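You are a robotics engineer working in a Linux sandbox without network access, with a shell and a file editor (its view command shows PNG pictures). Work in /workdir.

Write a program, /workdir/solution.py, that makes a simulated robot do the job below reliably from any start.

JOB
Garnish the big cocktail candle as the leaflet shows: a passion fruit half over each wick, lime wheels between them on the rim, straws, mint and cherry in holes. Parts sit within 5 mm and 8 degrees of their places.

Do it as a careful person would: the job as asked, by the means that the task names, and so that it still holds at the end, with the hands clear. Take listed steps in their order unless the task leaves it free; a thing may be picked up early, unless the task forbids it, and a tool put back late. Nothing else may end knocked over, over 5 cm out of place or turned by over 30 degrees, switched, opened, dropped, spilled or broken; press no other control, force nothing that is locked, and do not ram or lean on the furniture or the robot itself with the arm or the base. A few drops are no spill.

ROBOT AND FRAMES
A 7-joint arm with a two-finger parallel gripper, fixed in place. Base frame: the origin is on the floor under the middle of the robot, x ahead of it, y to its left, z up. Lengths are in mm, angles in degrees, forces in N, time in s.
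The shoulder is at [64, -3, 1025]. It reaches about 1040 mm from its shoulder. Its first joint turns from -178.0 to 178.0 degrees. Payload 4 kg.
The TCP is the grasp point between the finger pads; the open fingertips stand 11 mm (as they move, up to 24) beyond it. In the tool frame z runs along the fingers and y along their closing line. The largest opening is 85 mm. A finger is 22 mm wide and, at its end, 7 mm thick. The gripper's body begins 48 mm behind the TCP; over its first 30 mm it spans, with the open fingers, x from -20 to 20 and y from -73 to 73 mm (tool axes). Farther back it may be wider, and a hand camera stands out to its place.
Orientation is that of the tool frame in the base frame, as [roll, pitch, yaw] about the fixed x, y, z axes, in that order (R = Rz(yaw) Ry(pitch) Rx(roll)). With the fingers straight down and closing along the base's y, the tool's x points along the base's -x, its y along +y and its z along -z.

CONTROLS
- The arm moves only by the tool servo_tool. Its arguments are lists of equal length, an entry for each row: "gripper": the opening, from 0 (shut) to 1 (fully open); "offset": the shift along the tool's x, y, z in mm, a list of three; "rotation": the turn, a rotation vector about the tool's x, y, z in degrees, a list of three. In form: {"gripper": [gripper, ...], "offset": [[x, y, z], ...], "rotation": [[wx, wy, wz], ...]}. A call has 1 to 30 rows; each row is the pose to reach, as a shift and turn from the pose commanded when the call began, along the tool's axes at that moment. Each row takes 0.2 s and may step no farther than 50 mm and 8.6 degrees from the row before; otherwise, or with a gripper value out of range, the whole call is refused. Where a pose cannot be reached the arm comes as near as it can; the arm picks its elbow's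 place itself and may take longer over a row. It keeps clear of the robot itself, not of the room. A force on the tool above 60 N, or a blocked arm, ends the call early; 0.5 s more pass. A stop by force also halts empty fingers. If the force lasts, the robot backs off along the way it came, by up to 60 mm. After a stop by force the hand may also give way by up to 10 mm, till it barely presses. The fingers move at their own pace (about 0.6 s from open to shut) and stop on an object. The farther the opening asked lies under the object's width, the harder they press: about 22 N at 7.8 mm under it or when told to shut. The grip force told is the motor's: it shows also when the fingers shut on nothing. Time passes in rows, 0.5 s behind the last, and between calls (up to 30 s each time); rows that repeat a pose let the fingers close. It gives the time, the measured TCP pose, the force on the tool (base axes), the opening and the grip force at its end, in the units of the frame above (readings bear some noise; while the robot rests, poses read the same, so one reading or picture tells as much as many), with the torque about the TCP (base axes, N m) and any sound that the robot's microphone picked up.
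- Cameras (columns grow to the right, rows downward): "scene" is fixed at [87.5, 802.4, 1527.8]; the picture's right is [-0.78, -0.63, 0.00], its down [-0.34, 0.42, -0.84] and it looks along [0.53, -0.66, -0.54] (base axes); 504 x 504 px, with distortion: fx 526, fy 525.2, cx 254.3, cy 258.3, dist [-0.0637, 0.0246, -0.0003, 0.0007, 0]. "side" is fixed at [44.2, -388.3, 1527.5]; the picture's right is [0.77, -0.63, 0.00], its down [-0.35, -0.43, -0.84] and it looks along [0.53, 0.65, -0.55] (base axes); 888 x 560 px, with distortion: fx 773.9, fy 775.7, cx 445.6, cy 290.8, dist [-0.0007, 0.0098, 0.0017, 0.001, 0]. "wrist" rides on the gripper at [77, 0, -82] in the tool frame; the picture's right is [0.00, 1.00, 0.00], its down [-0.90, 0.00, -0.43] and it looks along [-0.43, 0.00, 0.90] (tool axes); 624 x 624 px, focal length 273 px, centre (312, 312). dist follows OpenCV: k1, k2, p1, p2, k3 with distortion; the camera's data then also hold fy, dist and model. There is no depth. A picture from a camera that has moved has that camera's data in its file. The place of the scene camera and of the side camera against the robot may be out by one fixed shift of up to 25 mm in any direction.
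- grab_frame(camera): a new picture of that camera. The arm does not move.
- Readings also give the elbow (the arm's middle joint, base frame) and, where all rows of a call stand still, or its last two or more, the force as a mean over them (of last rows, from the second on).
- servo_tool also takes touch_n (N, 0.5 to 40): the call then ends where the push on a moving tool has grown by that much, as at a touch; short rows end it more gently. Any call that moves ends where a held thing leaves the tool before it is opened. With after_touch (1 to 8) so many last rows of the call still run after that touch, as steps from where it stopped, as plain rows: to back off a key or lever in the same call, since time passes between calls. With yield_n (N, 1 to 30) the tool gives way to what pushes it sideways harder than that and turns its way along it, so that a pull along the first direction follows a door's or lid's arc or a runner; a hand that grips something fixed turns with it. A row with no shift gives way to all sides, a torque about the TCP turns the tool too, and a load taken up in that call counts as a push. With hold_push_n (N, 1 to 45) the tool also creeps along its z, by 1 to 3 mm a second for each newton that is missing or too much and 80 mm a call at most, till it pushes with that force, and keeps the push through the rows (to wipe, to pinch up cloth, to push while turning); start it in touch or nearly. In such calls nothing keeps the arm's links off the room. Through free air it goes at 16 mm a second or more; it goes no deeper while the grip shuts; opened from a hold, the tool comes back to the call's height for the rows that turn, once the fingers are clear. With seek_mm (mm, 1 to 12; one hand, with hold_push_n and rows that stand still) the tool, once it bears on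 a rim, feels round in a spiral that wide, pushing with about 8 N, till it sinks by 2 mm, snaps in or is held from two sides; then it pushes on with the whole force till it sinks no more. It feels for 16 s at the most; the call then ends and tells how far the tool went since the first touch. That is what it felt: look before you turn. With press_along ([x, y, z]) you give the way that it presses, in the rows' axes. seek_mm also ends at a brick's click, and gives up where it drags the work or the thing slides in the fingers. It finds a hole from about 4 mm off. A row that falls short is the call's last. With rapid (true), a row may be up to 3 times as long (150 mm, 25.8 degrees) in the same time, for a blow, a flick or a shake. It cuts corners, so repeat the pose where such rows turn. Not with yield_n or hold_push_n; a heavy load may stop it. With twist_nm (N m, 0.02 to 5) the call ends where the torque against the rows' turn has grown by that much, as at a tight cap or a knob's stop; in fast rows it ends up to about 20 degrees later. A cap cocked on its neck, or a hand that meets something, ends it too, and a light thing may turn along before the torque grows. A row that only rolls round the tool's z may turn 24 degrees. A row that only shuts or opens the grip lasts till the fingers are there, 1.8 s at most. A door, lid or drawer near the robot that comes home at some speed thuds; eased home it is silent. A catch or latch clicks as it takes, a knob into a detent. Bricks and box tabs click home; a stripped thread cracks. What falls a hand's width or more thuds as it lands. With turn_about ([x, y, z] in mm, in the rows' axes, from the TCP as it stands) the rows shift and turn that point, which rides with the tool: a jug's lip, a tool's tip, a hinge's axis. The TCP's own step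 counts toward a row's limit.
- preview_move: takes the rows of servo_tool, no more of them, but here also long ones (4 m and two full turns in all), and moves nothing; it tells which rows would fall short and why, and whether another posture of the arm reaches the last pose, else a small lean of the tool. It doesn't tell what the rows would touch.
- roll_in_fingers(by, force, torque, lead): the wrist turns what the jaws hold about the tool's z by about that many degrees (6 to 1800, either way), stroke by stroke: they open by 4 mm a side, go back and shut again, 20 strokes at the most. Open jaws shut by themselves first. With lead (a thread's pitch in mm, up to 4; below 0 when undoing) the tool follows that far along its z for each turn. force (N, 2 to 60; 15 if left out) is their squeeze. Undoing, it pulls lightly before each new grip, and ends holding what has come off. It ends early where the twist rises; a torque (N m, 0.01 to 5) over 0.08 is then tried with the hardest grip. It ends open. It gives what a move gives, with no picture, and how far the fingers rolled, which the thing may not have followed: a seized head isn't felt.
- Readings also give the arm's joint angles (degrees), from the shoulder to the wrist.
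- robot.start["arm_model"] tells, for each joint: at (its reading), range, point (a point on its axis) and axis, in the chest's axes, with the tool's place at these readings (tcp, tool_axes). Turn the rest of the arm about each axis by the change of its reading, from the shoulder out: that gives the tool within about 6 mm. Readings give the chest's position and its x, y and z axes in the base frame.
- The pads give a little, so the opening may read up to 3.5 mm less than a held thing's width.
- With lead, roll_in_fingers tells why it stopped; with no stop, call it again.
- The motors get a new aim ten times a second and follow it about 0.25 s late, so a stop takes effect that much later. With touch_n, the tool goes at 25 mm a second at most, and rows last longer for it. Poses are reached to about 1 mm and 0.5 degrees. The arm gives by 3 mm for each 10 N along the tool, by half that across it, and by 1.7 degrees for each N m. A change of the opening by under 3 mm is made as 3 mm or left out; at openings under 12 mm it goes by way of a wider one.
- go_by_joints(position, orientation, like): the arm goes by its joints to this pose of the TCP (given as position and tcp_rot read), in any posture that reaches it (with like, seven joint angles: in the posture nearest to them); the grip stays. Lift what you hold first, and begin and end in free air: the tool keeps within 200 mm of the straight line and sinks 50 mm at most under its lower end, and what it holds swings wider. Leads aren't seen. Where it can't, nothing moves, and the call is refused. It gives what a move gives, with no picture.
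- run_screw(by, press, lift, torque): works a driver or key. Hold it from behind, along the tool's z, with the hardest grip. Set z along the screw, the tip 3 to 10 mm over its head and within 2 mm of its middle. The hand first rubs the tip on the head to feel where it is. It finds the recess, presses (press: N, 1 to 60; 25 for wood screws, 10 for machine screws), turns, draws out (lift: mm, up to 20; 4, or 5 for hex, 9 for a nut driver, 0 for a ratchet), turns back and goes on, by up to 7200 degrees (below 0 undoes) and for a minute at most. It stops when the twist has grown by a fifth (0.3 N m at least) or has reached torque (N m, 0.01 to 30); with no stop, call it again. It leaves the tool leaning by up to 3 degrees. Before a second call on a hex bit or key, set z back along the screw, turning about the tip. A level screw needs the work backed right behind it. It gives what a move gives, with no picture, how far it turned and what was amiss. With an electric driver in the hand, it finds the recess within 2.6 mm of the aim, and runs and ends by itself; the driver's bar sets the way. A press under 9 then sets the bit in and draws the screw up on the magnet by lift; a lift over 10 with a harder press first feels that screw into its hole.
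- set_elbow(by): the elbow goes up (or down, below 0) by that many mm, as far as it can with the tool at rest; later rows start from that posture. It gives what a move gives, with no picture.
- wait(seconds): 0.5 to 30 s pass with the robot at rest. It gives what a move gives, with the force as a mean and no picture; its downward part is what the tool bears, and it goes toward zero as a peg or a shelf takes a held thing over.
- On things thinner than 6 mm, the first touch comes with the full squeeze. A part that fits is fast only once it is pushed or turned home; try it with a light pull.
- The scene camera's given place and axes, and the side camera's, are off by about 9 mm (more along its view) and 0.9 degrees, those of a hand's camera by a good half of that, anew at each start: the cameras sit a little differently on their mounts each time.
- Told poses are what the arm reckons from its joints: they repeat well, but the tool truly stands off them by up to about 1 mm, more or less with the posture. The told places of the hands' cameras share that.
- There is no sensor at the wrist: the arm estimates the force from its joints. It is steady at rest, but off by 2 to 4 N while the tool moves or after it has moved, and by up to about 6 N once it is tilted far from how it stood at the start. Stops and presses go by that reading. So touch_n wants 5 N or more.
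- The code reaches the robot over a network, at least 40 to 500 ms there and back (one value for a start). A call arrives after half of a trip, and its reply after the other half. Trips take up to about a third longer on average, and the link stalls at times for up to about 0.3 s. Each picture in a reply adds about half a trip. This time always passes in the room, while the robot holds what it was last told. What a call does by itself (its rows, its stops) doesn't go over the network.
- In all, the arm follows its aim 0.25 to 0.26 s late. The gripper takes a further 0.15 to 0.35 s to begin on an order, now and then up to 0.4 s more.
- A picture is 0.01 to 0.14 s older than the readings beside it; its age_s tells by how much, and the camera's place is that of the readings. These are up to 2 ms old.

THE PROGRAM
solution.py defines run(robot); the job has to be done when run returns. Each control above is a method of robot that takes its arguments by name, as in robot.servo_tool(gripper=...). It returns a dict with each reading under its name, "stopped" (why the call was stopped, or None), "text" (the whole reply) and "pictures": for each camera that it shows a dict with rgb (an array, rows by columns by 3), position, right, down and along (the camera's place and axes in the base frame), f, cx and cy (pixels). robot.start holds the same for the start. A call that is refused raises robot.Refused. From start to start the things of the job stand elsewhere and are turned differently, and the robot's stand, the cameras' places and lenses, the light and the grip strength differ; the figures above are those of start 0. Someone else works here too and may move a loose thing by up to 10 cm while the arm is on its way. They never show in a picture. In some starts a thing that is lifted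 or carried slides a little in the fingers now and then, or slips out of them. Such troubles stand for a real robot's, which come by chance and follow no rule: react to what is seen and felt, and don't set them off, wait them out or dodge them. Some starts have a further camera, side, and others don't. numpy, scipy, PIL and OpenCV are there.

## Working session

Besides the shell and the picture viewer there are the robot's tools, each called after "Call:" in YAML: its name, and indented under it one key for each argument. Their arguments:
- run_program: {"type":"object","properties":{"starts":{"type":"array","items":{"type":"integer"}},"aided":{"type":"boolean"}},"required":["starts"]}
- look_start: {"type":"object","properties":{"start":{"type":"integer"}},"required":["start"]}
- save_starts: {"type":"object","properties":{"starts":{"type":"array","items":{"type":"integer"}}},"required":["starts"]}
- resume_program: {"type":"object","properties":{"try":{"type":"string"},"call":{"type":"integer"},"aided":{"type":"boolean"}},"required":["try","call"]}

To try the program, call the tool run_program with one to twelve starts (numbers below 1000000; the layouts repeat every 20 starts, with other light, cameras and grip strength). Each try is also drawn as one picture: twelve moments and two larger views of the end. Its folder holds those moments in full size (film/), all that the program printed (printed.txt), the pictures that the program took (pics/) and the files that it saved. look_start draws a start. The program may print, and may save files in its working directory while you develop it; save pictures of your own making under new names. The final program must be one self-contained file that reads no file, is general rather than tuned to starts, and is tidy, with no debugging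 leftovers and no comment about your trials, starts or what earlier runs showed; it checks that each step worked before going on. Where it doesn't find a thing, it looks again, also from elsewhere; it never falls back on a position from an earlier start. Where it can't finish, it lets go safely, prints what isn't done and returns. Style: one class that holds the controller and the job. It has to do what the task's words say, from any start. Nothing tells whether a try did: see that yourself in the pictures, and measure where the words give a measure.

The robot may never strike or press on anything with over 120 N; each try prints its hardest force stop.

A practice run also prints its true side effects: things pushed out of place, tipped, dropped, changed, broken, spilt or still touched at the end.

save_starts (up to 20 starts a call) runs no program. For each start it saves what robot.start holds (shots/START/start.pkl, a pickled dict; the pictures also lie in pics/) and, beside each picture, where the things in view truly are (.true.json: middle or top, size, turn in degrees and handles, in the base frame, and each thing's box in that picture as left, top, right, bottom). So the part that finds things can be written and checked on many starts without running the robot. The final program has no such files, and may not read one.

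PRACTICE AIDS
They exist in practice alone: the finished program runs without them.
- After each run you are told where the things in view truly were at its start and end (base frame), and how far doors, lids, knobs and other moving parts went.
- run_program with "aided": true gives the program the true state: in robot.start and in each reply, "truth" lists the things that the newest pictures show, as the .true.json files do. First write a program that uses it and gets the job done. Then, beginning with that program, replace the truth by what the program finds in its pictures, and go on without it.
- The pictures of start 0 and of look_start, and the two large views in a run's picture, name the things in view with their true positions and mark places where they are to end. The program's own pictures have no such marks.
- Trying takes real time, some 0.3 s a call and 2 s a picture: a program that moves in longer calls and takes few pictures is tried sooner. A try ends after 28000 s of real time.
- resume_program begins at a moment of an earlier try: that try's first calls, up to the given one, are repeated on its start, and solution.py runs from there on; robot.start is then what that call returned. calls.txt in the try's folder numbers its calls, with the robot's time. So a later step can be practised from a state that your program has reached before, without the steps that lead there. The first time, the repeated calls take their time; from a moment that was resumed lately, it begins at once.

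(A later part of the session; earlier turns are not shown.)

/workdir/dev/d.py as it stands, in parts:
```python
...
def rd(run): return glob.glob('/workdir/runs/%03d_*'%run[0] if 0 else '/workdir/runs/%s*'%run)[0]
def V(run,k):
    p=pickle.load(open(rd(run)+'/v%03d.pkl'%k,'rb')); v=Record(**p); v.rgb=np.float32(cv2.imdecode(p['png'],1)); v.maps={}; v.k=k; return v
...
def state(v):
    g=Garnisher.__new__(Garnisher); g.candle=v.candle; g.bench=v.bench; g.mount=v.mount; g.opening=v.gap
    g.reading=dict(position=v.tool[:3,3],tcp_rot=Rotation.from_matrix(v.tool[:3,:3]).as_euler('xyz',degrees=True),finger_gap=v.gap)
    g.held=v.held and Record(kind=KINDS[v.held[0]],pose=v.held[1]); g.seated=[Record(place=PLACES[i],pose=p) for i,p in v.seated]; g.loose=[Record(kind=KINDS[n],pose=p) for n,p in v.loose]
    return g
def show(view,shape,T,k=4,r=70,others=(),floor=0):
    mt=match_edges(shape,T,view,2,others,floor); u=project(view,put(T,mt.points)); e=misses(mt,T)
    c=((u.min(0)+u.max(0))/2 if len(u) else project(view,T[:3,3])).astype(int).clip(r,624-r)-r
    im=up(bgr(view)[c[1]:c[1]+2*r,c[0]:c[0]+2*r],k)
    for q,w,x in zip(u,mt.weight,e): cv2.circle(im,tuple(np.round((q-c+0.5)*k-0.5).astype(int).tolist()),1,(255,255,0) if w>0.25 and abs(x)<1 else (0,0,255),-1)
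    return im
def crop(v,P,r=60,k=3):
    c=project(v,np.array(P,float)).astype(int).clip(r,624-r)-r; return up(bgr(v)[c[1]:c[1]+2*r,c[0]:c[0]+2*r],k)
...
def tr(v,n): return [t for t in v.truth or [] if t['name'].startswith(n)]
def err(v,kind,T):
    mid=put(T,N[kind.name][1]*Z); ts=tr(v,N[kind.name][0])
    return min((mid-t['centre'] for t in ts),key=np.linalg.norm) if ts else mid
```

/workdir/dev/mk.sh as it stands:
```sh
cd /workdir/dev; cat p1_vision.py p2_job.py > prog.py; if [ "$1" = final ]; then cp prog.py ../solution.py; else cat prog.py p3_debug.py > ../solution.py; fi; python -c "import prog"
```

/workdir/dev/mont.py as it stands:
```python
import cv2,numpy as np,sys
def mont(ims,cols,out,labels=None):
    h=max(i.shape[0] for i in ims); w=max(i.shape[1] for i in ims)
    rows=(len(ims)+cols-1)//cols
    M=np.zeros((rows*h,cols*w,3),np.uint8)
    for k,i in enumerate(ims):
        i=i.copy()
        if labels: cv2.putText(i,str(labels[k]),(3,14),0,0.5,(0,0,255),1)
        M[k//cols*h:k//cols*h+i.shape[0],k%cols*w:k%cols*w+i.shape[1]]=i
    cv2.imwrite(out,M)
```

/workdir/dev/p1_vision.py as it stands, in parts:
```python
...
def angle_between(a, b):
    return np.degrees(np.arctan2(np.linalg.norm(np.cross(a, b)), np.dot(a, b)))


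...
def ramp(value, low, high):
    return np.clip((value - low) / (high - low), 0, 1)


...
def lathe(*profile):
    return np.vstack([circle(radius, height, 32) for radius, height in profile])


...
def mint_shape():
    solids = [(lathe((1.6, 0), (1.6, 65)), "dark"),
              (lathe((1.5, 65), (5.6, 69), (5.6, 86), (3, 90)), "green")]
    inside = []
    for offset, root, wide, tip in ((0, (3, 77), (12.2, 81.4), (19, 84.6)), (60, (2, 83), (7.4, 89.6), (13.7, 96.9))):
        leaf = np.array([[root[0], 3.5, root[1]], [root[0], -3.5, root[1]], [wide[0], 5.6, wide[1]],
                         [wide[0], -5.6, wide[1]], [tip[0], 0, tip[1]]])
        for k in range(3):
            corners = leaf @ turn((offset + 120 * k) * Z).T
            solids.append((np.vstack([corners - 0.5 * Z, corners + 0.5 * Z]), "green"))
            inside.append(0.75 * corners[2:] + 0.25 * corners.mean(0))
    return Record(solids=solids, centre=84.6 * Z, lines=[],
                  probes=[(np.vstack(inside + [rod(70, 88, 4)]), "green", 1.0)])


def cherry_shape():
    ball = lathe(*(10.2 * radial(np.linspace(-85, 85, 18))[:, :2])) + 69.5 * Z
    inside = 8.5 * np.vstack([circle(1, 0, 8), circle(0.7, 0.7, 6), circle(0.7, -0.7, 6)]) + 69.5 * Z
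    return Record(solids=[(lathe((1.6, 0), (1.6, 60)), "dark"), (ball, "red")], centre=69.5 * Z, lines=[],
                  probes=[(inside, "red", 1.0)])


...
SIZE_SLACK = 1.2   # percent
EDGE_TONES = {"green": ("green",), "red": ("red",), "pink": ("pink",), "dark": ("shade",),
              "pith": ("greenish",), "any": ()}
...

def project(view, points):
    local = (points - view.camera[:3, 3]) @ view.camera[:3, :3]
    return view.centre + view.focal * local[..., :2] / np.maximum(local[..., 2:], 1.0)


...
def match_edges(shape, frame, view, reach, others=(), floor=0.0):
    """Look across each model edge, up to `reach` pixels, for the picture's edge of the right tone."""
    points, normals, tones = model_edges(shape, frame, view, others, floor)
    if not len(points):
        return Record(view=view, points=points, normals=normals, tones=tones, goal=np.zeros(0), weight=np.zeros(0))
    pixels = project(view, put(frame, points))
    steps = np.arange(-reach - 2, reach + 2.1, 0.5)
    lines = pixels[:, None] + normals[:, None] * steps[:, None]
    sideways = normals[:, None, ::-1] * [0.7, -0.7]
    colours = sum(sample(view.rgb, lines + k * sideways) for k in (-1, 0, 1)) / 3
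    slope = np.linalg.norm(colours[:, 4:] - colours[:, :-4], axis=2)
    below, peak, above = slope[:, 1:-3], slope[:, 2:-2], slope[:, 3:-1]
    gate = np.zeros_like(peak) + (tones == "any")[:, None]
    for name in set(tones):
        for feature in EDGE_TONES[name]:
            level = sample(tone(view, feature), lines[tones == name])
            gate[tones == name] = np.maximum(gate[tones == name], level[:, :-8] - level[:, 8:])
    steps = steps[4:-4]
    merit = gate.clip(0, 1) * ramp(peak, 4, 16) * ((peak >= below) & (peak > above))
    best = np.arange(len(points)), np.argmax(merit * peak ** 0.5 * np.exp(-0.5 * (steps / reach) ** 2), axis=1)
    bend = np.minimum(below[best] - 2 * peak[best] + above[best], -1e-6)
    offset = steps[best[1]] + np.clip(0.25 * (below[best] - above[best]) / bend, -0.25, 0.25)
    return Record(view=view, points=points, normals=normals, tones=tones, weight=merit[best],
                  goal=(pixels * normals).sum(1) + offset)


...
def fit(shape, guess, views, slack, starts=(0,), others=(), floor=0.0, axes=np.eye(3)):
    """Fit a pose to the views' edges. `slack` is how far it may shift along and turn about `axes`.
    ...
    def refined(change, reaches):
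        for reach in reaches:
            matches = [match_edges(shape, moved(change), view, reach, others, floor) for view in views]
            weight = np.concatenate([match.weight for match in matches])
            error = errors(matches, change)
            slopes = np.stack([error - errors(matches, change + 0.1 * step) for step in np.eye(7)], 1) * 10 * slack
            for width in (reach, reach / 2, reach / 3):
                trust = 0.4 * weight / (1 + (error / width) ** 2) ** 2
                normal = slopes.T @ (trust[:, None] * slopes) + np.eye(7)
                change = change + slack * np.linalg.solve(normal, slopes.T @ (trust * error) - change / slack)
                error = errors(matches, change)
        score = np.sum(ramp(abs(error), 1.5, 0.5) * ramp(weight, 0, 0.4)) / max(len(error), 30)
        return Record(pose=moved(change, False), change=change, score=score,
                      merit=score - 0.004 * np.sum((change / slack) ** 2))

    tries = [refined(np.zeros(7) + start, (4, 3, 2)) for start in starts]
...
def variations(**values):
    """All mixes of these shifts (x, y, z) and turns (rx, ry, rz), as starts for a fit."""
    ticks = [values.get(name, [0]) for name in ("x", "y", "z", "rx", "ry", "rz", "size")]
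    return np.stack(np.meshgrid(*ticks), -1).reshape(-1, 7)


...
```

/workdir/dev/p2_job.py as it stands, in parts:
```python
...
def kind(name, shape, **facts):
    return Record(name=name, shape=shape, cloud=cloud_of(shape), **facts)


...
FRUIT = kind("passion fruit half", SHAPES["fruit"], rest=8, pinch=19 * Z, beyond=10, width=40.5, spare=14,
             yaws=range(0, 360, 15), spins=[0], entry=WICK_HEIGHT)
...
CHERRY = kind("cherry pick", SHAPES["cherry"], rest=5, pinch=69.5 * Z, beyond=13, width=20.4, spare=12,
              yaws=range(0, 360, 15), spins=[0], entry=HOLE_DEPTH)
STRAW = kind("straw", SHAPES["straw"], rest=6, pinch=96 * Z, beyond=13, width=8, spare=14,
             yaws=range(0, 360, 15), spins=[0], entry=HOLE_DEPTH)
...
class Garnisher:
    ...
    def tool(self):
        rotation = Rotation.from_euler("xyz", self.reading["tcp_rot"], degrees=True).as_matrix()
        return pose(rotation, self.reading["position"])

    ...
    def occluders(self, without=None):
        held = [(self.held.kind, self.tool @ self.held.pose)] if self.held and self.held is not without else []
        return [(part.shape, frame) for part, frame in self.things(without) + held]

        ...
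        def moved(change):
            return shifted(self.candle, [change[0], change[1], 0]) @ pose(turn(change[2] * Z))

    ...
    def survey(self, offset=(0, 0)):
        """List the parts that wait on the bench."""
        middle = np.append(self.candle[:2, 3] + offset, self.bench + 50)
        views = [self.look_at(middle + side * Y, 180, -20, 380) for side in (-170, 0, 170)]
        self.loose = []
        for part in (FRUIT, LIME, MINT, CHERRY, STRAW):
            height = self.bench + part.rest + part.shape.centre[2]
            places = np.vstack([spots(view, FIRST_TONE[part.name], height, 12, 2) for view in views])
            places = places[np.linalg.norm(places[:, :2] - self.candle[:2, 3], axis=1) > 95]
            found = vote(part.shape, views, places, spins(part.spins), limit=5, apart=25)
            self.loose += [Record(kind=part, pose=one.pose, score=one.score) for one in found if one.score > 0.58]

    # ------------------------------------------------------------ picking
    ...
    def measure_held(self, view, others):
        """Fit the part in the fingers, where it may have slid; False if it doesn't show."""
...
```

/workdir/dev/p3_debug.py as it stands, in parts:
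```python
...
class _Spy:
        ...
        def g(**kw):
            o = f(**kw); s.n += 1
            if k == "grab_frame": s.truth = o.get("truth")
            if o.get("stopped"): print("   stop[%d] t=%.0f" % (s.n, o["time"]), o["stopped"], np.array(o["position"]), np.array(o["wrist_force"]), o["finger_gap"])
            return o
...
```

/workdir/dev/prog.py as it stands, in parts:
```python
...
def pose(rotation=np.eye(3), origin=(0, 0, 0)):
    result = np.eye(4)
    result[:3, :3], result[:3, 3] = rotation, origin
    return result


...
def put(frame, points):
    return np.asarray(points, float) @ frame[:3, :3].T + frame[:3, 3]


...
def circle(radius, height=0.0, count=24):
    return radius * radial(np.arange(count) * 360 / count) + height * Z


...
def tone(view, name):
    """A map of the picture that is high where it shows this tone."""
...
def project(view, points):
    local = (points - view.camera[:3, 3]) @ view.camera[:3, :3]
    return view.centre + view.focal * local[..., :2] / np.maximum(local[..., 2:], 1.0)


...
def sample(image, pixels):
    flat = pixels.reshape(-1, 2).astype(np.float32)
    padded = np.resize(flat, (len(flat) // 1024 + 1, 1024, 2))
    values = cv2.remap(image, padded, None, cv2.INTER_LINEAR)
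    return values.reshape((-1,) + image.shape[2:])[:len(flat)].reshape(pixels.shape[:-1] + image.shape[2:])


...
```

Call:
run_program:
  starts: [0,1,3,4]
  aided: true

```text
start 0: the program ran to its end; ended at 130 s after 71 calls; force stops 0; side effects: none; picture: runs/008_start0/film.png
truly, at the start (base frame, mm): big cocktail candle middle [511.0, 178.0, 956.0], turned -96.0 degrees; passion fruit half middle [464.0, 427.0, 919.0], turned -85.0 degrees; passion fruit half middle [530.0, 432.0, 919.0], turned -85.0 degrees; passion fruit half middle [595.0, 437.0, 919.0], turned -85.0 degrees; lime wheel middle [479.0, 338.0, 937.0], turned -85.0 degrees; lime wheel middle [537.0, 342.0, 937.0], turned -85.0 degrees; lime wheel middle [594.0, 347.0, 937.0], turned -85.0 degrees; striped wax straw middle [585.0, -34.0, 961.0], turned -90.0 degrees; striped wax straw middle [584.0, -114.0, 961.0], turned -90.0 degrees; cherry pick middle [503.0, -115.0, 946.0], turned -90.0 degrees; mint sprig middle [503.0, -34.0, 955.0], turned -91.0 degrees; fruit board middle [533.0, 387.0, 917.0], turned -85.0 degrees
truly, at the end (base frame, mm): big cocktail candle middle [511.0, 178.0, 956.0], turned -96.0 degrees; passion fruit half middle [464.0, 427.0, 919.0], turned -85.0 degrees; passion fruit half middle [530.0, 432.0, 919.0], turned -85.0 degrees; passion fruit half middle [595.0, 437.0, 919.0], turned -85.0 degrees; lime wheel middle [479.0, 338.0, 937.0], turned -85.0 degrees; lime wheel middle [537.0, 342.0, 937.0], turned -85.0 degrees; lime wheel middle [594.0, 347.0, 937.0], turned -85.0 degrees; striped wax straw middle [585.0, -34.0, 961.0], turned -90.0 degrees; striped wax straw middle [584.0, -114.0, 961.0], turned -90.0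 degrees; cherry pick middle [503.0, -115.0, 946.0], turned -90.0 degrees; mint sprig middle [503.0, -34.0, 955.0], turned -91.0 degrees; garnish leaflet middle [760.0, 365.0, 1033.0], turned -90.0 degrees; fruit board middle [533.0, 387.0, 917.0], turned -85.0 degrees; steel pouring jug middle [859.0, 84.0, 978.0], turned 38.0 degrees; cardboard wick holder middle [1008.0, 334.0, 1066.0], turned -90.0 degrees; cocktail glass candle middle [1006.0, 333.0, 1003.0], turned -90.0 degrees
truly, parts that move: kitchen scale tare button slides from 0 (shut) to 2 (open) mm: -0 at the start, -0 to -0 on the way, -0 at the end
cal v9 [ 2.4 -1.7  8.7] [ 0.1  0.4 -0.4] [511.5 177.7 977.3] 173.8 [([511.0, 178.0, 956.0], -186.0)]
survey v12 1.7s li 0.85 [596 349] | li 0.84 [480 339] | li 0.80 [537 343] | mi 0.73 [504 -28] | ch 0.83 [ 502 -116] | st 0.89 [586 -35] | st 0.89 [ 586 -114] | st 0.59 [ 503 -116]
survey v15 1.6s li 0.85 [595 349] | li 0.83 [479 340] | li 0.77 [537 342] | mi 0.74 [503 -29] | ch 0.87 [ 503 -116] | st 0.90 [587 -34] | st 0.89 [ 585 -113] | st 0.60 [ 503 -115]
survey v18 1.4s li 0.85 [597 349] | li 0.82 [479 339] | li 0.78 [537 344] | mi 0.73 [503 -28] | ch 0.80 [ 504 -115] | st 0.90 [585 -33] | st 0.88 [ 586 -115] | st 0.59 [ 502 -114]
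survey v21 1.4s li 0.83 [597 350] | li 0.80 [480 338] | li 0.79 [538 344] | mi 0.73 [504 -29] | ch 0.78 [ 503 -114] | st 0.90 [588 -35] | st 0.88 [ 586 -116] | st 0.58 [ 503 -115]
survey v24 1.7s li 0.81 [537 342] | li 0.79 [595 348] | li 0.71 [480 338] | mi 0.75 [506 -29] | mi 0.65 [499 342] | st 0.88 [587 -31]
survey v27 1.2s li 0.85 [537 344] | li 0.83 [595 349] | li 0.79 [478 339] | mi 0.71 [506 -29] | ch 0.76 [ 501 -116] | st 0.79 [585 -36] | st 0.79 [ 585 -114]
survey v30 1.4s li 0.82 [539 345] | li 0.80 [481 340] | li 0.79 [597 348] | mi 0.72 [504 -31] | ch 0.86 [ 503 -116] | st 0.88 [ 585 -112] | st 0.87 [587 -33] | st 0.61 [ 502 -116]
survey v33 2.8s li 0.97 [1034  547] | li 0.80 [1033 -137] | li 0.79 [1045  -27] | li 0.78 [535 346] | li 0.75 [593 347] | mi 0.83 [996 513] | mi 0.80 [1009  131] | mi 0.80 [ 995 -111] | mi 0.78 [1010   15] | mi 0.77 [983 491] | ch 0.78 [ 503 -116] | st 0.89 [586 -33] | st 0.88 [ 586 -112]
Not done: no passion fruit half could be found and taken.
time 129.5 calls 71 pictures 33

start 1: the program ran to its end; ended at 645 s after 399 calls; force stops 0; side effects: none; picture: runs/008_start1/film.png
truly, at the start (base frame, mm): big cocktail candle middle [622.0, -46.0, 956.0], turned -91.0 degrees; passion fruit half middle [554.0, 288.0, 919.0], turned -51.0 degrees; passion fruit half middle [632.0, 277.0, 919.0], turned -87.0 degrees; passion fruit half middle [702.0, 299.0, 919.0], turned 23.0 degrees; lime wheel middle [579.0, 184.0, 937.0], turned -87.0 degrees; lime wheel middle [636.0, 187.0, 937.0], turned -87.0 degrees; lime wheel middle [694.0, 190.0, 937.0], turned -87.0 degrees; striped wax straw middle [666.0, -206.0, 961.0], turned -100.0 degrees; striped wax straw middle [652.0, -285.0, 961.0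], turned -100.0 degrees; cherry pick middle [572.0, -272.0, 946.0], turned -100.0 degrees; mint sprig middle [585.0, -193.0, 955.0], turned -100.0 degrees; pick board middle [620.0, -239.0, 915.0], turned -100.0 degrees
truly, at the end (base frame, mm): big cocktail candle middle [622.0, -47.0, 956.0], turned -90.0 degrees; passion fruit half middle [604.0, -16.0, 989.0], turned 147.0 degrees; passion fruit half middle [658.0, -46.0, 989.0], turned -180.0 degrees; passion fruit half middle [604.0, -79.0, 989.0], turned -13.0 degrees; lime wheel middle [661.0, -114.0, 1005.0], turned -63.0 degrees; lime wheel middle [545.0, -46.0, 1005.0], turned 0.0 degrees; lime wheel middle [662.0, 19.0, 1005.0], turned 58.0 degrees; striped wax straw middle [642.0, -13.0, 1005.0], turned 110.0 degrees; striped wax straw middle [642.0, -83.0, 1005.0], turned 50.0 degrees; cherry pick middle [581.0, -48.0, 990.0], turned 179.0 degrees; mint sprig middle [620.0, -45.0, 998.0], turned 120.0 degrees; pick board middle [620.0, -238.0, 915.0], turned -100.0 degrees; fruit board middle [634.0, 232.0, 917.0], turned -87.0 degrees; garnish leaflet middle [860.0, 215.0, 1033.0], turned -90.0 degrees; steel pouring jug middle [959.0, -66.0, 978.0], turned 38.0 degrees; waxy teaspoon middle [871.0, -225.0, 907.0], turned -1.0 degrees
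truly, parts that move: kitchen scale tare button slides from 0 (shut) to 2 (open) mm: -0 at the start, -0 to -0 on the way, -0 at the end
 0.1 -0.1 -0. ] z 65.2 yaw 58 gap 7.1
  held v48 0.92 err [-0.7  1.8 -0.2] tilt 0.4/1 moved [ 0.   0.1 -0. ] [ 0.4  0.  -0.3] z 26.8 yaw 57 gap 7.1
  sits v49 True 0.94 [0.6 0.1] err [-0.8  1.   0.4] tilt 0.0/0
examine v51 c249 t=402 mint sprig 0.88 err [ 0.6  3.2 -0.6] tilt 3.1/3 yaw 20 tilt 3
  shut 34.5 35.8 [ 0.3 -0.5 -1. ]
  take True 34.5
  held v52 0.85 err [ 0.6  2.4 -1.3] tilt 1.5/1 moved [-0.3  1.1 -1.2] [ 1.4 -0.2  1.1] z 66.4 yaw 240 gap 34.5
  track v52 True [-0.5  0.8]
  held v53 0.78 err [ 0.   1.9 -1.8] tilt 0.1/1 moved [ 0.1  0.  -0.1] [-0.  -0.1  0. ] z 15.9 yaw 241 gap 34.5
  held v54 0.79 err [ 0.7  2.2 -2.3] tilt 1.0/1 moved [ 0.4  0.1 -0.3] [0.2 1.  0.6] z -26.6 yaw 241 gap 34.5
  sits v55 True 0.87 [1.1 1.1] err [ 2.1 -1.2  0.9] tilt 0.0/1
examine v57 c285 t=462 cherry pick 1.00 err [-1.8 -0.   1. ] tilt 0.1/3 yaw 271 tilt 0
  shut 20.5 35.8 [ 1.9 -0.7 -2.4]
  take True 20.5
  held v58 0.78 err [ 0.4 -0.3 -1.4] tilt 3.4/4 moved [-0.   0.3  0.5] [-3.1  1.5 -0.1] z 83.1 yaw 190 gap 20.5
  held v59 0.70 err [-0.  -0.   0.1] tilt 0.6/1 moved [-0.3  0.1  0.3] [-0.2  0.1 -0.1] z 14.4 yaw 190 gap 20.5
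  track v59 True [ 0.5 -0.7]
  held v60 0.66 err [ 0.2 -0.5 -0.5] tilt 0.2/0 moved [ 0.6  0.2 -0. ] [ 0.  -0.2 -0. ] z -27.9 yaw 190 gap 20.5
  sits v61 True 0.79 [3.1 0.6] err [1.6 1.7 0.4] tilt 0.0/3
examine v63 c323 t=523 straw 0.84 err [ 0.2  0.1 -0.4] tilt 0.4/0 yaw 95 tilt 0
  shut 7.6 35.8 [ 1.6 -1.5 -2.5]
  take True 7.6
  held v64 0.87 err [ 1.3  0.1 -0.3] tilt 0.4/1 moved [ 0.3  0.8 -0.3] [ 0.2 -0.3  4. ] z 59.8 yaw 244 gap 7.6
  track v64 True [-1.2  0.4]
  held v65 0.87 err [0.9 0.2 0.4] tilt 0.3/0 moved [-0.1  0.   0.1] [-0.   0.   1.8] z 16.2 yaw 244 gap 7.6
  held v66 0.84 err [ 0.7 -0.3 -0.1] tilt 0.1/0 moved [ 0.3  0.  -0.3] [ 0.1  0.  -5.1] z -28.4 yaw 244 gap 7.6
  sits v67 True 0.82 [0.7 0.3] err [-0.2  2.   0.4] tilt 0.0/0
examine v69 c363 t=585 straw 0.90 err [-0.5  1.4 -0.5] tilt 0.3/0 yaw 268 tilt 0
  shut 8.1 35.7 [ 0.9 -0.7 -1. ]
  take True 8.1
  held v70 0.80 err [ 0.7  0.1 -0. ] tilt 1.0/1 moved [-0.2 -0.2 -0.7] [ 0.3 -0.1 13.2] z 67.6 yaw 119 gap 8.1
  track v70 True [ 1.1 -0.3]
  held v71 0.85 err [ 0.4 -0.3 -1.1] tilt 0.4/0 moved [ 0.4 -0.1 -0.4] [-0.1 -0.1 -2.4] z 16.6 yaw 119 gap 8.1
  held v72 0.90 err [ 1.2 -0.3 -1.2] tilt 0.1/1 moved [ 0.7  0.  -0.8] [-0.   0.  -3.7] z -27.2 yaw 119 gap 8.1
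  sits v73 True 0.89 [0.6 0.3] err [0.  0.9 0.4] tilt 0.0/0
The candle is garnished.
time 645.2 calls 399 pictures 73

start 3: the program ran to its end; ended at 563 s after 398 calls; force stops 0; side effects: none; picture: runs/008_start3/film.png
truly, at the start (base frame, mm): big cocktail candle middle [469.0, 41.0, 956.0], turned -99.0 degrees; passion fruit half middle [414.0, 325.0, 919.0], turned -90.0 degrees; passion fruit half middle [480.0, 325.0, 919.0], turned -90.0 degrees; passion fruit half middle [546.0, 325.0, 919.0], turned -90.0 degrees; lime wheel middle [422.0, 235.0, 937.0], turned -90.0 degrees; lime wheel middle [480.0, 235.0, 937.0], turned -90.0 degrees; lime wheel middle [538.0, 235.0, 937.0], turned -90.0 degrees; striped wax straw middle [528.0, -146.0, 961.0], turned -93.0 degrees; striped wax straw middle [525.0, -225.0, 961.0], turned -93.0 degrees; cherry pick middle [443.0, -223.0, 946.0], turned -93.0 degrees; mint sprig middle [447.0, -143.0, 955.0], turned -93.0 degrees; fruit board middle [480.0, 280.0, 917.0], turned -90.0 degrees; garnish leaflet middle [710.0, 265.0, 1033.0], turned -90.0 degrees; kitchen scale tare button middle [644.0, 525.0, 919.0], slid to -0.0 (shut 0.0, open 2.0)
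truly, at the end (base frame, mm): big cocktail candle middle [469.0, 41.0, 956.0], turned -99.0 degrees; passion fruit half middle [456.0, 75.0, 989.0], turned 101.0 degrees; passion fruit half middle [504.0, 35.0, 989.0], turned 131.0 degrees; passion fruit half middle [446.0, 13.0, 989.0], turned -169.0 degrees; lime wheel middle [518.0, 101.0, 1005.0], turned 49.0 degrees; lime wheel middle [496.0, -32.0, 1005.0], turned -71.0 degrees; lime wheel middle [391.0, 53.0, 1005.0], turned -9.0 degrees; striped wax straw middle [494.0, 72.0, 1005.0], turned 37.0 degrees; striped wax straw middle [483.0, 3.0, 1005.0], turned 140.0 degrees; cherry pick middle [428.0, 47.0, 990.0], turned 17.0 degrees; mint sprig middle [471.0, 42.0, 998.0], turned -9.0 degrees; garnish leaflet middle [710.0, 265.0, 1033.0], turned -90.0 degrees; fruit board middle [480.0, 280.0, 917.0], turned -90.0 degrees; pick board middle [486.0, -183.0, 915.0], turned -93.0 degrees; steel pouring jug middle [809.0, -16.0, 978.0], turned 38.0 degrees
truly, parts that move: kitchen scale tare button slides from 0 (shut) to 2 (open) mm: -0 at the start, -0 to -0 on the way, -0 at the end
1.8 -0.4 -1.7] [-0.3 -0.8  0.1] z 66.4 yaw 110 gap 34.5
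  track v48 True [-1.   0.6]
  held v49 0.79 err [-0.2  2.1 -0.8] tilt 0.1/2 moved [ 0.7 -0.  -0.8] [ 0.1 -0.1  0. ] z 17.6 yaw 111 gap 34.5
  track v49 True [ 0.7 -0.3]
  held v50 0.80 err [ 1.   1.3 -1.3] tilt 1.2/2 moved [ 0.6  0.  -0.5] [0.2 1.3 0.4] z -26.8 yaw 110 gap 34.5
  sits v51 True 0.82 [1.4 1. ] err [-1.8 -1.   0.1] tilt 0.0/2
examine v53 c272 t=385 cherry pick 1.00 err [-0.9 -1.3 -0.6] tilt 0.0/3 yaw 75 tilt 0
  shut 20.3 24.0 [ 3.4  0.2 -1.4]
  take True 20.3
  held v54 0.69 err [-4.2  2.5  0.7] tilt 9.8/3 moved [-0.2  0.1  1. ] [-3.  -9.3  0. ] z 82.3 yaw 185 gap 20.3
  track v54 True [-0.7 -0.2]
  held v55 0.68 err [-2.5  0.3  1.5] tilt 3.8/8 moved [ 0.6  0.  -0. ] [3.8 0.9 0.7] z 16.5 yaw 186 gap 20.3
  track v55 True [0.7 0.1]
  held v56 0.75 err [-0.8  0.6  0.7] tilt 2.8/6 moved [ 0.3 -0.1 -0.2] [ 0.3  2.5 -0.1] z 16.6 yaw 185 gap 20.3
  held v57 0.73 err [0.6 0.4 1.5] tilt 3.2/3 moved [-0.1  0.1  0. ] [ 0.5  2.9 -0.1] z 16.1 yaw 185 gap 20.3
  held v58 0.75 err [ 0.3 -0.   1.1] tilt 0.4/0 moved [-0.1  0.1 -0.1] [ 0.2 -0.2 -0.1] z 16.2 yaw 185 gap 20.3
  held v59 0.69 err [0.4 0.4 0.9] tilt 0.5/0 moved [ 0.3 -0.1 -0.4] [ 0.1  0.4 -0.2] z -28.5 yaw 185 gap 20.3
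  sits v60 True 0.90 [2.9 1.1] err [ 1.5  0.4 -0.4] tilt 0.0/3
examine v62 c327 t=455 straw 0.88 err [ 0.7 -0.2 -1.7] tilt 0.4/0 yaw 83 tilt 0
  shut 8.1 22.8 [3.4 0.6 1.4]
  take True 8.1
  held v63 0.87 err [0.1 0.2 1.4] tilt 0.2/0 moved [ 0.9 -0.  -0.4] [ 0.   0.  -0.7] z 85.0 yaw 315 gap 8.1
  track v63 True [ 0.4 -0.6]
  held v64 0.92 err [ 0.4 -0.7  1.1] tilt 0.4/1 moved [ 0.2 -0.1 -0.3] [-0.1 -0.1  3.6] z 16.2 yaw 315 gap 8.1
  held v65 0.92 err [ 0.9 -0.4  0.7] tilt 0.0/0 moved [ 0.3  0.1 -0.2] [ 0.1  0.  -7. ] z -28.3 yaw 315 gap 8.1
  sits v66 True 0.86 [0.7 0.5] err [-0.  -0.  -0.4] tilt 0.0/0
examine v68 c363 t=509 straw 0.91 err [ 0.7 -0.7 -2.2] tilt 0.5/0 yaw 295 tilt 0
  shut 8.1 24.0 [2.3 0.7 0.7]
  take True 8.1
  held v69 0.86 err [ 0.3 -0.9  2. ] tilt 0.4/1 moved [ 0.7 -0.8 -0.4] [0.1 0.1 5.7] z 96.4 yaw 65 gap 8.1
  track v69 True [0.2 1.1]
  held v70 0.85 err [ 0.6 -0.8  1.2] tilt 0.4/1 moved [ 0.2 -0.1 -0.2] [ 0.  -0.   0.9] z 16.2 yaw 65 gap 8.1
  track v70 True [ 0.1 -0.7]
  held v71 0.90 err [-0.  -0.5  1.3] tilt 0.3/1 moved [ 0.1 -0.3 -0.2] [-0.3  0.   1.8] z -29.0 yaw 65 gap 8.1
  sits v72 True 0.93 [0.8 0.6] err [ 0.8 -0.3 -0.4] tilt 0.0/0
The candle is garnished.
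time 562.8 calls 398 pictures 72

start 4: the program ran to its end; ended at 590 s after 399 calls; force stops 0; side effects: none; picture: runs/008_start4/film.png
truly, at the start (base frame, mm): big cocktail candle middle [411.0, -52.0, 956.0], turned -98.0 degrees; passion fruit half middle [378.0, 249.0, 919.0], turned -96.0 degrees; passion fruit half middle [444.0, 241.0, 919.0], turned -96.0 degrees; passion fruit half middle [509.0, 234.0, 919.0], turned -96.0 degrees; lime wheel middle [376.0, 158.0, 937.0], turned -96.0 degrees; lime wheel middle [434.0, 152.0, 937.0], turned -96.0 degrees; lime wheel middle [491.0, 145.0, 937.0], turned -96.0 degrees; striped wax straw middle [482.0, -242.0, 961.0], turned -88.0 degrees; striped wax straw middle [485.0, -322.0, 961.0], turned -88.0 degrees; cherry pick middle [404.0, -326.0, 946.0], turned -88.0 degrees; mint sprig middle [401.0, -246.0, 955.0], turned -88.0 degrees; pick board middle [444.0, -284.0, 915.0], turned -88.0 degrees
truly, at the end (base frame, mm): big cocktail candle middle [411.0, -52.0, 956.0], turned -98.0 degrees; passion fruit half middle [389.0, -80.0, 989.0], turned -156.0 degrees; passion fruit half middle [447.0, -58.0, 989.0], turned 124.0 degrees; passion fruit half middle [397.0, -18.0, 989.0], turned 106.0 degrees; lime wheel middle [441.0, -123.0, 1005.0], turned -68.0 degrees; lime wheel middle [458.0, 10.0, 1005.0], turned 53.0 degrees; lime wheel middle [334.0, -41.0, 1005.0], turned -7.0 degrees; striped wax straw middle [426.0, -89.0, 1005.0], turned 104.0 degrees; striped wax straw middle [436.0, -20.0, 1005.0], turned 70.0 degrees; cherry pick middle [370.0, -46.0, 990.0], turned -7.0 degrees; mint sprig middle [414.0, -52.0, 998.0], turned -8.0 degrees; garnish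 leaflet middle [660.0, 165.0, 1033.0], turned -90.0 degrees; fruit board middle [439.0, 197.0, 917.0], turned -96.0 degrees; pick board middle [444.0, -283.0, 915.0], turned -88.0 degrees; steel pouring jug middle [759.0, -116.0, 978.0], turned 38.0 degrees
truly, parts that move: kitchen scale tare button slides from 0 (shut) to 2 (open) mm: -0 at the start, -0 to -0 on the way, -0 at the end
-0.9  2.4 -0.7] tilt 0.0/1 moved [ 0.2 -0.  -0.3] [-0.1 -0.3 -0.2] z 16.0 yaw 112 gap 34.4
   stop[262] t=392 stopped in row 8: the force on the tool changed by as much as was asked; the commanded pose now lies on the row's line, as far along as the tool got [ 414.4  -61.3 1047.2] [-0.1  1.2  2.9] 34.4
  held v50 0.77 err [ 0.   2.8 -2.2] tilt 0.6/1 moved [ 0.6 -0.  -0.6] [-0.   0.4 -0.3] z -26.5 yaw 112 gap 34.4
  sits v51 True 0.86 [0.3 0.6] err [-3.  -0.1  0.6] tilt 0.0/0
examine v53 c271 t=403 cherry pick 1.00 err [-0.8 -1.3  0.2] tilt 0.0/3 yaw 75 tilt 0
  shut 20.3 37.2 [-0.7  1.2  2. ]
  take True 19.9
  held v54 0.62 err [-5.5  2.2 -0.5] tilt 11.6/3 moved [-0.8  0.   0.8] [ -2.8 -11.2   0.1] z 83.2 yaw 157 gap 20.3
  held v55 0.67 err [-1.   0.6  0.1] tilt 8.6/9 moved [0.2 0.1 0.1] [4.4 7.6 0.6] z 17.0 yaw 157 gap 20.3
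  track v55 True [ 0.4 -0.6]
  held v56 0.56 err [-5.3  1.8 -0.3] tilt 9.7/1 moved [-0.1 -0.1 -0.1] [-4.  -8.9 -0.5] z 17.4 yaw 157 gap 19.9
  held v57 0.69 err [-0.  -0.2  0.4] tilt 9.5/10 moved [ 0.5 -0.  -0.4] [3.9 8.7 0.3] z 18.1 yaw 157 gap 19.9
  held v58 0.53 err [-0.3  0.1 -0.1] tilt 0.8/1 moved [-0.1  0.  -0.1] [ 0.2  0.5 -0.1] z 15.9 yaw 157 gap 19.9
  held v59 0.66 err [-0.1  0.7  0.4] tilt 0.5/0 moved [ 0. -0.  0.] [-0.4 -0.1  0.1] z -28.5 yaw 157 gap 20.3
  sits v60 True 0.72 [2.9 0.6] err [ 1.7 -0.3  0.1] tilt 0.0/3
examine v62 c326 t=475 straw 0.86 err [ 0.2 -0.2 -1.5] tilt 0.3/0 yaw 86 tilt 0
  shut 8.0 36.9 [0.4 2.4 2.3]
  take True 8.0
  held v63 0.84 err [ 0.5 -0.2  0.4] tilt 0.2/0 moved [ 0.2  0.1 -0.9] [-0.1  0.   6.2] z 83.4 yaw 277 gap 8.0
  held v64 0.89 err [ 0.3 -0.3 -0.6] tilt 0.3/0 moved [ 0.1  0.1 -1.3] [-0.1  0.  23.1] z 17.5 yaw 277 gap 8.0
  held v65 0.84 err [0.7 0.3 0.3] tilt 0.4/1 moved [0.4 0.  1. ] [  0.2  -0.1 -28.6] z -28.4 yaw 277 gap 8.0
  sits v66 True 0.84 [0.7 0.5] err [0.2 0.2 0.1] tilt 0.0/0
examine v68 c364 t=533 straw 0.85 err [-0.  -0.  -1.4] tilt 0.1/0 yaw 269 tilt 0
  shut 8.0 36.3 [-0.5  0.9  0.9]
  take True 8.0
  held v69 0.83 err [ 0.8 -0.2  0.1] tilt 0.3/0 moved [ 0.5 -0.1 -0.7] [-0.1 -0.   3.3] z 96.8 yaw 66 gap 8.0
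  track v69 True [-0.8 -0. ]
  held v70 0.84 err [1.6 0.1 0.6] tilt 0.1/0 moved [ 0.5  0.2 -0.5] [ 0.4 -0.1 -6. ] z 16.3 yaw 66 gap 8.0
  held v71 0.84 err [ 1.2 -0.2  0.2] tilt 0.2/0 moved [-0.  -0.1 -0.1] [-0.   0.6  3.3] z -28.3 yaw 66 gap 8.0
  sits v72 True 0.86 [1.3 0.4] err [-0.6  0.2  0.1] tilt 0.0/0
The candle is garnished.
time 589.4 calls 399 pictures 72
```

```bash
ls /workdir/runs
```

```text
002_start0
003_start2
004_start2
005_start2
006_start1
006_start11
006_start25
006_start47
006_start6
007_start2
008_start0
008_start1
008_start3
008_start4
```

```bash
cd /workdir/dev; cat > t0.py <<'E'
from d import *
ims=[]
for r,k in [('008_start3',54),('008_start3',55),('008_start4',54),('008_start4',56),('008_start4',58)]:
    v=V(r,k); g=state(v); g.measure_held(v,g.occluders(g.held)); ims.append(show(v,CHERRY.shape,v.tool@g.held.pose,3,60))
vs=[V('008_start0',k) for k in (10,11,12)]; t=tr(vs[2],'pass')[1]
for v in vs: ims.append(crop(v,t['centre'],60,3)); P=pose(origin=[*t['centre'][:2],908]); print([sample(tone(v,n),project(v,put(P,p))).mean() for p,n,_ in FRUIT.shape.probes],sample(v.rgb,project(v,put(P,circle(18.2,21,8)))).mean(0),sample(v.rgb,project(v,put(P,circle(8,19,8)))).mean(0))
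v=V('008_start3',53); ims.append(crop(v,tr(v,'cher')[0]['centre'],60,3)); v=V('008_start3',52); ims.append(crop(v,tr(v,'cher')[0]['centre'],60,3))
mont(ims,5,'a.png')
E
python t0.py; grep -h "shut" ../runs/008*/printed.txt | awk '{print $2}' | tr '\n' ' '; grep -h -c "take False" ../runs/008*/printed.txt; grep -h "MOVED" ../runs/008*/printed.txt; for s in 1 3 4; do grep survey ../runs/008_start$s/printed.txt; done
```

```text
[np.float32(0.5139502), np.float32(0.93728596)] [159.16 143.67 128.33] [173.58 120.41  31.44]
[np.float32(0.5772301), np.float32(1.0)] [190.5  179.64 168.07] [183.   124.11  19.68]
[np.float32(0.5416187), np.float32(0.99111587)] [163.88 153.33 142.96] [160.24 109.51  25.61]
41.6 40.5 40.7 6.9 6.9 6.9 34.5 20.5 7.6 8.1 41.5 42.0 40.3 7.2 6.7 7.2 34.5 20.3 8.1 8.1 40.9 42.4 41.6 6.8 6.8 6.8 34.4 20.3 8.0 8.0 0
0
0
0
survey v12 1.9s pa 0.79 [701 302] | pa 0.73 [630 279] | li 0.92 [695 195] | li 0.88 [577 188] | li 0.88 [635 192] | mi 0.94 [ 585 -186] | ch 0.87 [ 571 -271] | st 0.92 [ 667 -201] | st 0.91 [ 652 -282] | st 0.76 [ 571 -271]
survey v26 2.0s pa 0.62 [557 291] | li 0.90 [636 190] | li 0.89 [578 188] | li 0.86 [696 194] | mi 0.95 [ 585 -187] | ch 0.86 [ 572 -272] | st 0.91 [ 653 -282] | st 0.90 [ 665 -201] | st 0.75 [ 570 -272]
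survey v12 2.2s pa 0.72 [545 324] | pa 0.64 [478 324] | pa 0.59 [412 325] | li 0.96 [538 235] | li 0.95 [478 236] | li 0.91 [420 234] | mi 0.92 [ 446 -139] | ch 0.92 [ 441 -226] | st 0.94 [ 524 -223] | st 0.92 [ 528 -144] | st 0.68 [ 442 -226]
survey v12 1.9s pa 0.74 [378 247] | pa 0.65 [444 239] | pa 0.64 [508 231] | li 0.88 [492 145] | li 0.85 [374 158] | li 0.83 [434 151] | mi 0.79 [ 398 -243] | ch 0.85 [ 401 -328] | st 0.93 [ 482 -242] | st 0.91 [ 485 -321] | st 0.67 [ 402 -330]
```

View /workdir/dev/a.png

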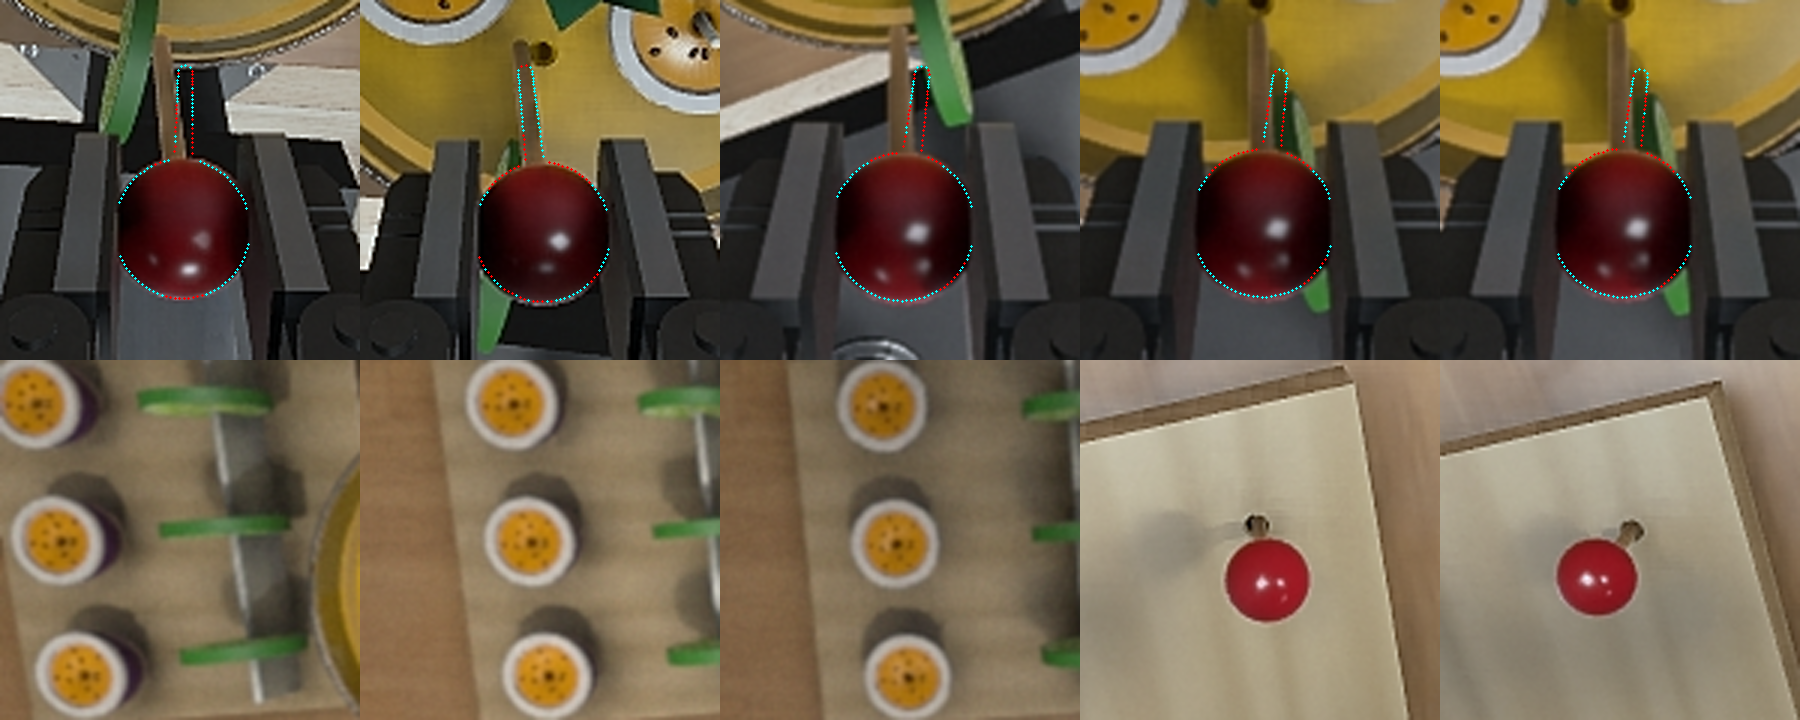

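```bash
cd /workdir/dev; python - <<'E'
s=open('p1_vision.py').read()
a=s.index('EDGE_TONES = {'); b=s.index('def project')
s=s[:a]+'''SHARED_TONES = {"any": 0.0, "tan": 0.4, "red": 0.7}   # may also lie outside an edge, and count this much there


def tone(view, name):
    """A map of the picture that is high where it shows this tone."""
    if name not in view.maps:
        r, g, b = cv2.split(cv2.GaussianBlur(view.rgb, (0, 0), 0.7) + 6)
        view.maps[name] = {
            "any": lambda: np.ones_like(r),
            "green": lambda: ramp(g / r, 1.02, 1.15) * ramp(g / b, 1.04, 1.15),
            "red": lambda: ramp(r / g, 1.6, 2.2) * ramp(r / b, 1.4, 1.8),
            "tan": lambda: ramp(r / g, 1.15, 1.25) * ramp(r / g, 2.0, 1.7) * ramp(b / g, 0.35, 0.5) * ramp(b / g, 0.95, 0.85),
            "pink": lambda: ramp(r / g, 1.3, 1.7) * ramp(b / g, 0.9, 1.05),
            "rosy": lambda: ramp((r - 3 * g + 2 * b) / r, 0.04, 0.2) * ramp(r / b, 1.1, 1.3),
            "purple": lambda: ramp(b / g, 1.1, 1.3) * ramp(r / g, 1.05, 1.25) * ramp(r / b, 1.6, 1.3),
            "orange": lambda: ramp(b / r, 0.5, 0.35),
            "yellow": lambda: ramp((g - b) / (abs(r - b) + 1), 0.55, 0.66) * ramp(b / g, 0.82, 0.7) * ramp(r / g, 0.95, 1.05),
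            "plain": lambda: 1 - tone(view, "yellow"),
            "white": lambda: ramp(b / r, 0.7, 0.84) * ramp(g, 50, 80),
            "light": lambda: np.log(view.rgb[..., :2].mean(2) + 10),
            "pith": lambda: 2 * np.log(g),
            "dark": lambda: -4 * np.log(r + g / 2),
            "hole": lambda: ramp(r / cv2.medianBlur(r.clip(0, 255).astype(np.uint8), 41), 0.85, 0.55),
            "clear": lambda: 1 - tone(view, "hole"),
        }[name]().astype(np.float32)
    return view.maps[name]


'''+s[b:]
a=s.index('    gate = np.zeros_like(peak)'); b=s.index('    steps = steps[4:-4]')
s=s[:a]+'''    gate = np.zeros_like(peak)
    for name in set(tones):
        level = sample(tone(view, name), lines[tones == name])
        gate[tones == name] = level[:, :-8] - SHARED_TONES.get(name, 1) * level[:, 8:]
'''+s[b:]
s=s.replace('(lathe((1.6, 0), (1.6, 60)), "dark")','(lathe((1.6, 0), (1.6, 60)), "tan")').replace('(lathe((1.6, 0), (1.6, 65)), "dark")','(lathe((1.6, 0), (1.6, 65)), "green")')
s=s.replace('''        score = np.sum(ramp(abs(error), 1.5, 0.5) * ramp(weight, 0, 0.4)) / max(len(error), 30)
        return Record(pose=moved(change, False), change=change, score=score,
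                      merit=score - 0.004 * np.sum((change / slack) ** 2))
''','''        hits = np.sum(ramp(abs(error), 1.5, 0.5) * ramp(weight, 0, 0.4))
        return Record(pose=moved(change, False), change=change, score=hits / max(len(error), 30),
                      merit=hits - 0.4 * len(error) - 0.7 * np.sum((change / slack) ** 2))
''')
open('p1_vision.py','w').write(s)
s=open('p2_job.py').read()
s=s.replace('''            self.loose += [Record(kind=part, pose=one.pose, score=one.score) for one in found if one.score > 0.58]
''','''            for one in found:
                if one.score > 0.5:
                    fitted = fit(part.shape, one.pose, views, [3, 3, 1, 1, 1, 400 if part is STRAW else 8],
                                 variations(rz=[0, 120, 240]) if part is STRAW else (0,), floor=self.bench + 31 * (part.rest < 8))
                    if one.score * fitted.score > 0.4:
                        self.loose.append(Record(kind=part, pose=fitted.pose, score=one.score * fitted.score))
''')
open('p2_job.py','w').write(s)
s=open('p3_debug.py').read()
s=s.replace('_N = {','''_log = open("log.txt", "w"); _print = print
def print(*a):
    _print(*a, file=_log, flush=True)
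    if str(a[0]).startswith(("Not done", "The candle", "Traceback", "time")): _print(*a)
_N = {''',1)
open('p3_debug.py','w').write(s)
E
sh mk.sh; cat > t8.py <<'E'
from d import *
import re
# in-hand fits from the stored priors
want=sys.argv[1]; ims=[]
for r in sys.argv[2:]:
  for run in sorted(glob.glob('/workdir/runs/%s*'%r)):
    run=run.split('/')[-1]; ks=[int(f[-7:-4]) for f in sorted(glob.glob(rd(run)+'/v???.pkl'))]
    for k in ks:
        p=pickle.load(open(rd(run)+'/v%03d.pkl'%k,'rb'))
        if not p['held'] or not p['held'][0].startswith(want): continue
        v=V(run,k); g=state(v); g.measure_held(v,g.occluders(g.held)); T=v.tool@g.held.pose; kd=g.held.kind
        e=err(v,kd,T)@v.tool[:3,:3]; print(run,k,'%.2f'%g.held.score,e,'tilt %.1f'%angle_between(T[:3,2],Z),'z %.0f'%(T[2,3]-g.candle[2,3]))
        ims.append(show(v,kd.shape,T,2,60,g.occluders(g.held),g.candle[2,3]+1))
mont(ims[:21],7,'a.png')
E
python t8.py cher 007 008; cat > t9.py <<'E'
from d import *
for r,ks in [('007',(10,11)),('007',(73,74)),('007',(67,68))]+[('008_start%d'%s,(10,11,12)) for s in (0,1,3,4)]+[('008_start0',(31,32,33)),('008_start0',(22,23,24))]:
    vs=[V(r,k) for k in ks]; g=state(vs[0]); it=iter(vs); g.look_at=lambda *a: next(it,vs[-1]); g.survey()
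    print(r,ks,' | '.join('%s %.2f %.0f'%(p.kind.name[:2],p.score,np.linalg.norm(err(vs[1],p.kind,p.pose))) for p in g.loose))
E
python t9.py
```

```text
007_start2 57 0.84 [ 0.05 -0.29 -0.25] tilt 1.7 z 83
007_start2 58 0.62 [-1.14  0.8  -0.25] tilt 0.2 z 15
007_start2 59 0.59 [-0.77  0.12  0.12] tilt 0.2 z -28
008_start1 58 0.91 [ 0.22 -0.33 -1.26] tilt 3.4 z 83
008_start1 59 0.93 [-0.53  0.03  0.8 ] tilt 0.9 z 14
008_start1 60 0.77 [-0.69 -0.43 -0.25] tilt 0.7 z -28
008_start3 54 0.76 [1.28 0.15 0.19] tilt 1.5 z 82
008_start3 55 0.91 [-0.07 -0.07  1.93] tilt 7.3 z 17
008_start3 56 0.89 [-1.41  0.71  1.1 ] tilt 2.4 z 16
008_start3 57 0.87 [0.15 0.44 1.78] tilt 3.1 z 16
008_start3 58 0.90 [-0.02 -0.02  1.53] tilt 0.1 z 16
008_start3 59 0.93 [-0.2   0.58  1.32] tilt 0.5 z -29
008_start4 54 0.77 [-1.55 -0.42  0.57] tilt 3.0 z 81
008_start4 55 0.79 [-1.44  0.71  0.54] tilt 8.8 z 16
008_start4 56 0.79 [-0.88 -0.06  0.64] tilt 0.4 z 16
008_start4 57 0.83 [-0.81 -0.19  1.01] tilt 9.7 z 17
008_start4 58 0.80 [-0.99  0.34  0.46] tilt 0.6 z 15
008_start4 59 0.90 [-0.53  0.69  0.88] tilt 0.7 z -29
007 (10, 11) pa 0.91 1 | pa 0.86 1 | pa 0.86 1 | li 0.84 0 | li 0.79 0 | li 0.79 1 | mi 0.66 5 | st 0.69 1
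007 (73, 74) li 0.49 85 | st 0.69 1
007 (67, 68) 
008_start0 (10, 11, 12) pa 0.79 2 | pa 0.77 2 | pa 0.71 2 | li 0.69 2 | li 0.73 1 | li 0.69 2 | mi 0.42 5 | ch 0.73 2 | st 0.59 2 | st 0.65 2
008_start1 (10, 11, 12) pa 0.85 4 | pa 0.80 4 | pa 0.62 4 | li 0.83 4 | li 0.74 4 | li 0.81 4 | mi 0.69 7 | ch 0.92 1 | st 0.72 2 | st 0.74 3
008_start3 (10, 11, 12) pa 0.86 2 | pa 0.77 2 | pa 0.73 2 | li 0.88 1 | li 0.88 2 | li 0.77 2 | mi 0.79 5 | ch 0.93 3 | st 0.79 1 | st 0.76 1
008_start4 (10, 11, 12) pa 0.88 1 | pa 0.84 1 | pa 0.83 1 | li 0.79 0 | li 0.71 1 | li 0.75 1 | mi 0.57 4 | ch 0.86 3 | st 0.72 0 | st 0.76 1
008_start0 (31, 32, 33) pa 0.63 2 | li 0.58 2 | li 0.56 2 | ch 0.82 2 | st 0.61 3 | st 0.56 4
008_start0 (22, 23, 24) pa 0.81 2 | pa 0.82 1 | pa 0.78 1 | li 0.69 1 | li 0.71 2 | li 0.55 1 | st 0.62 2
```

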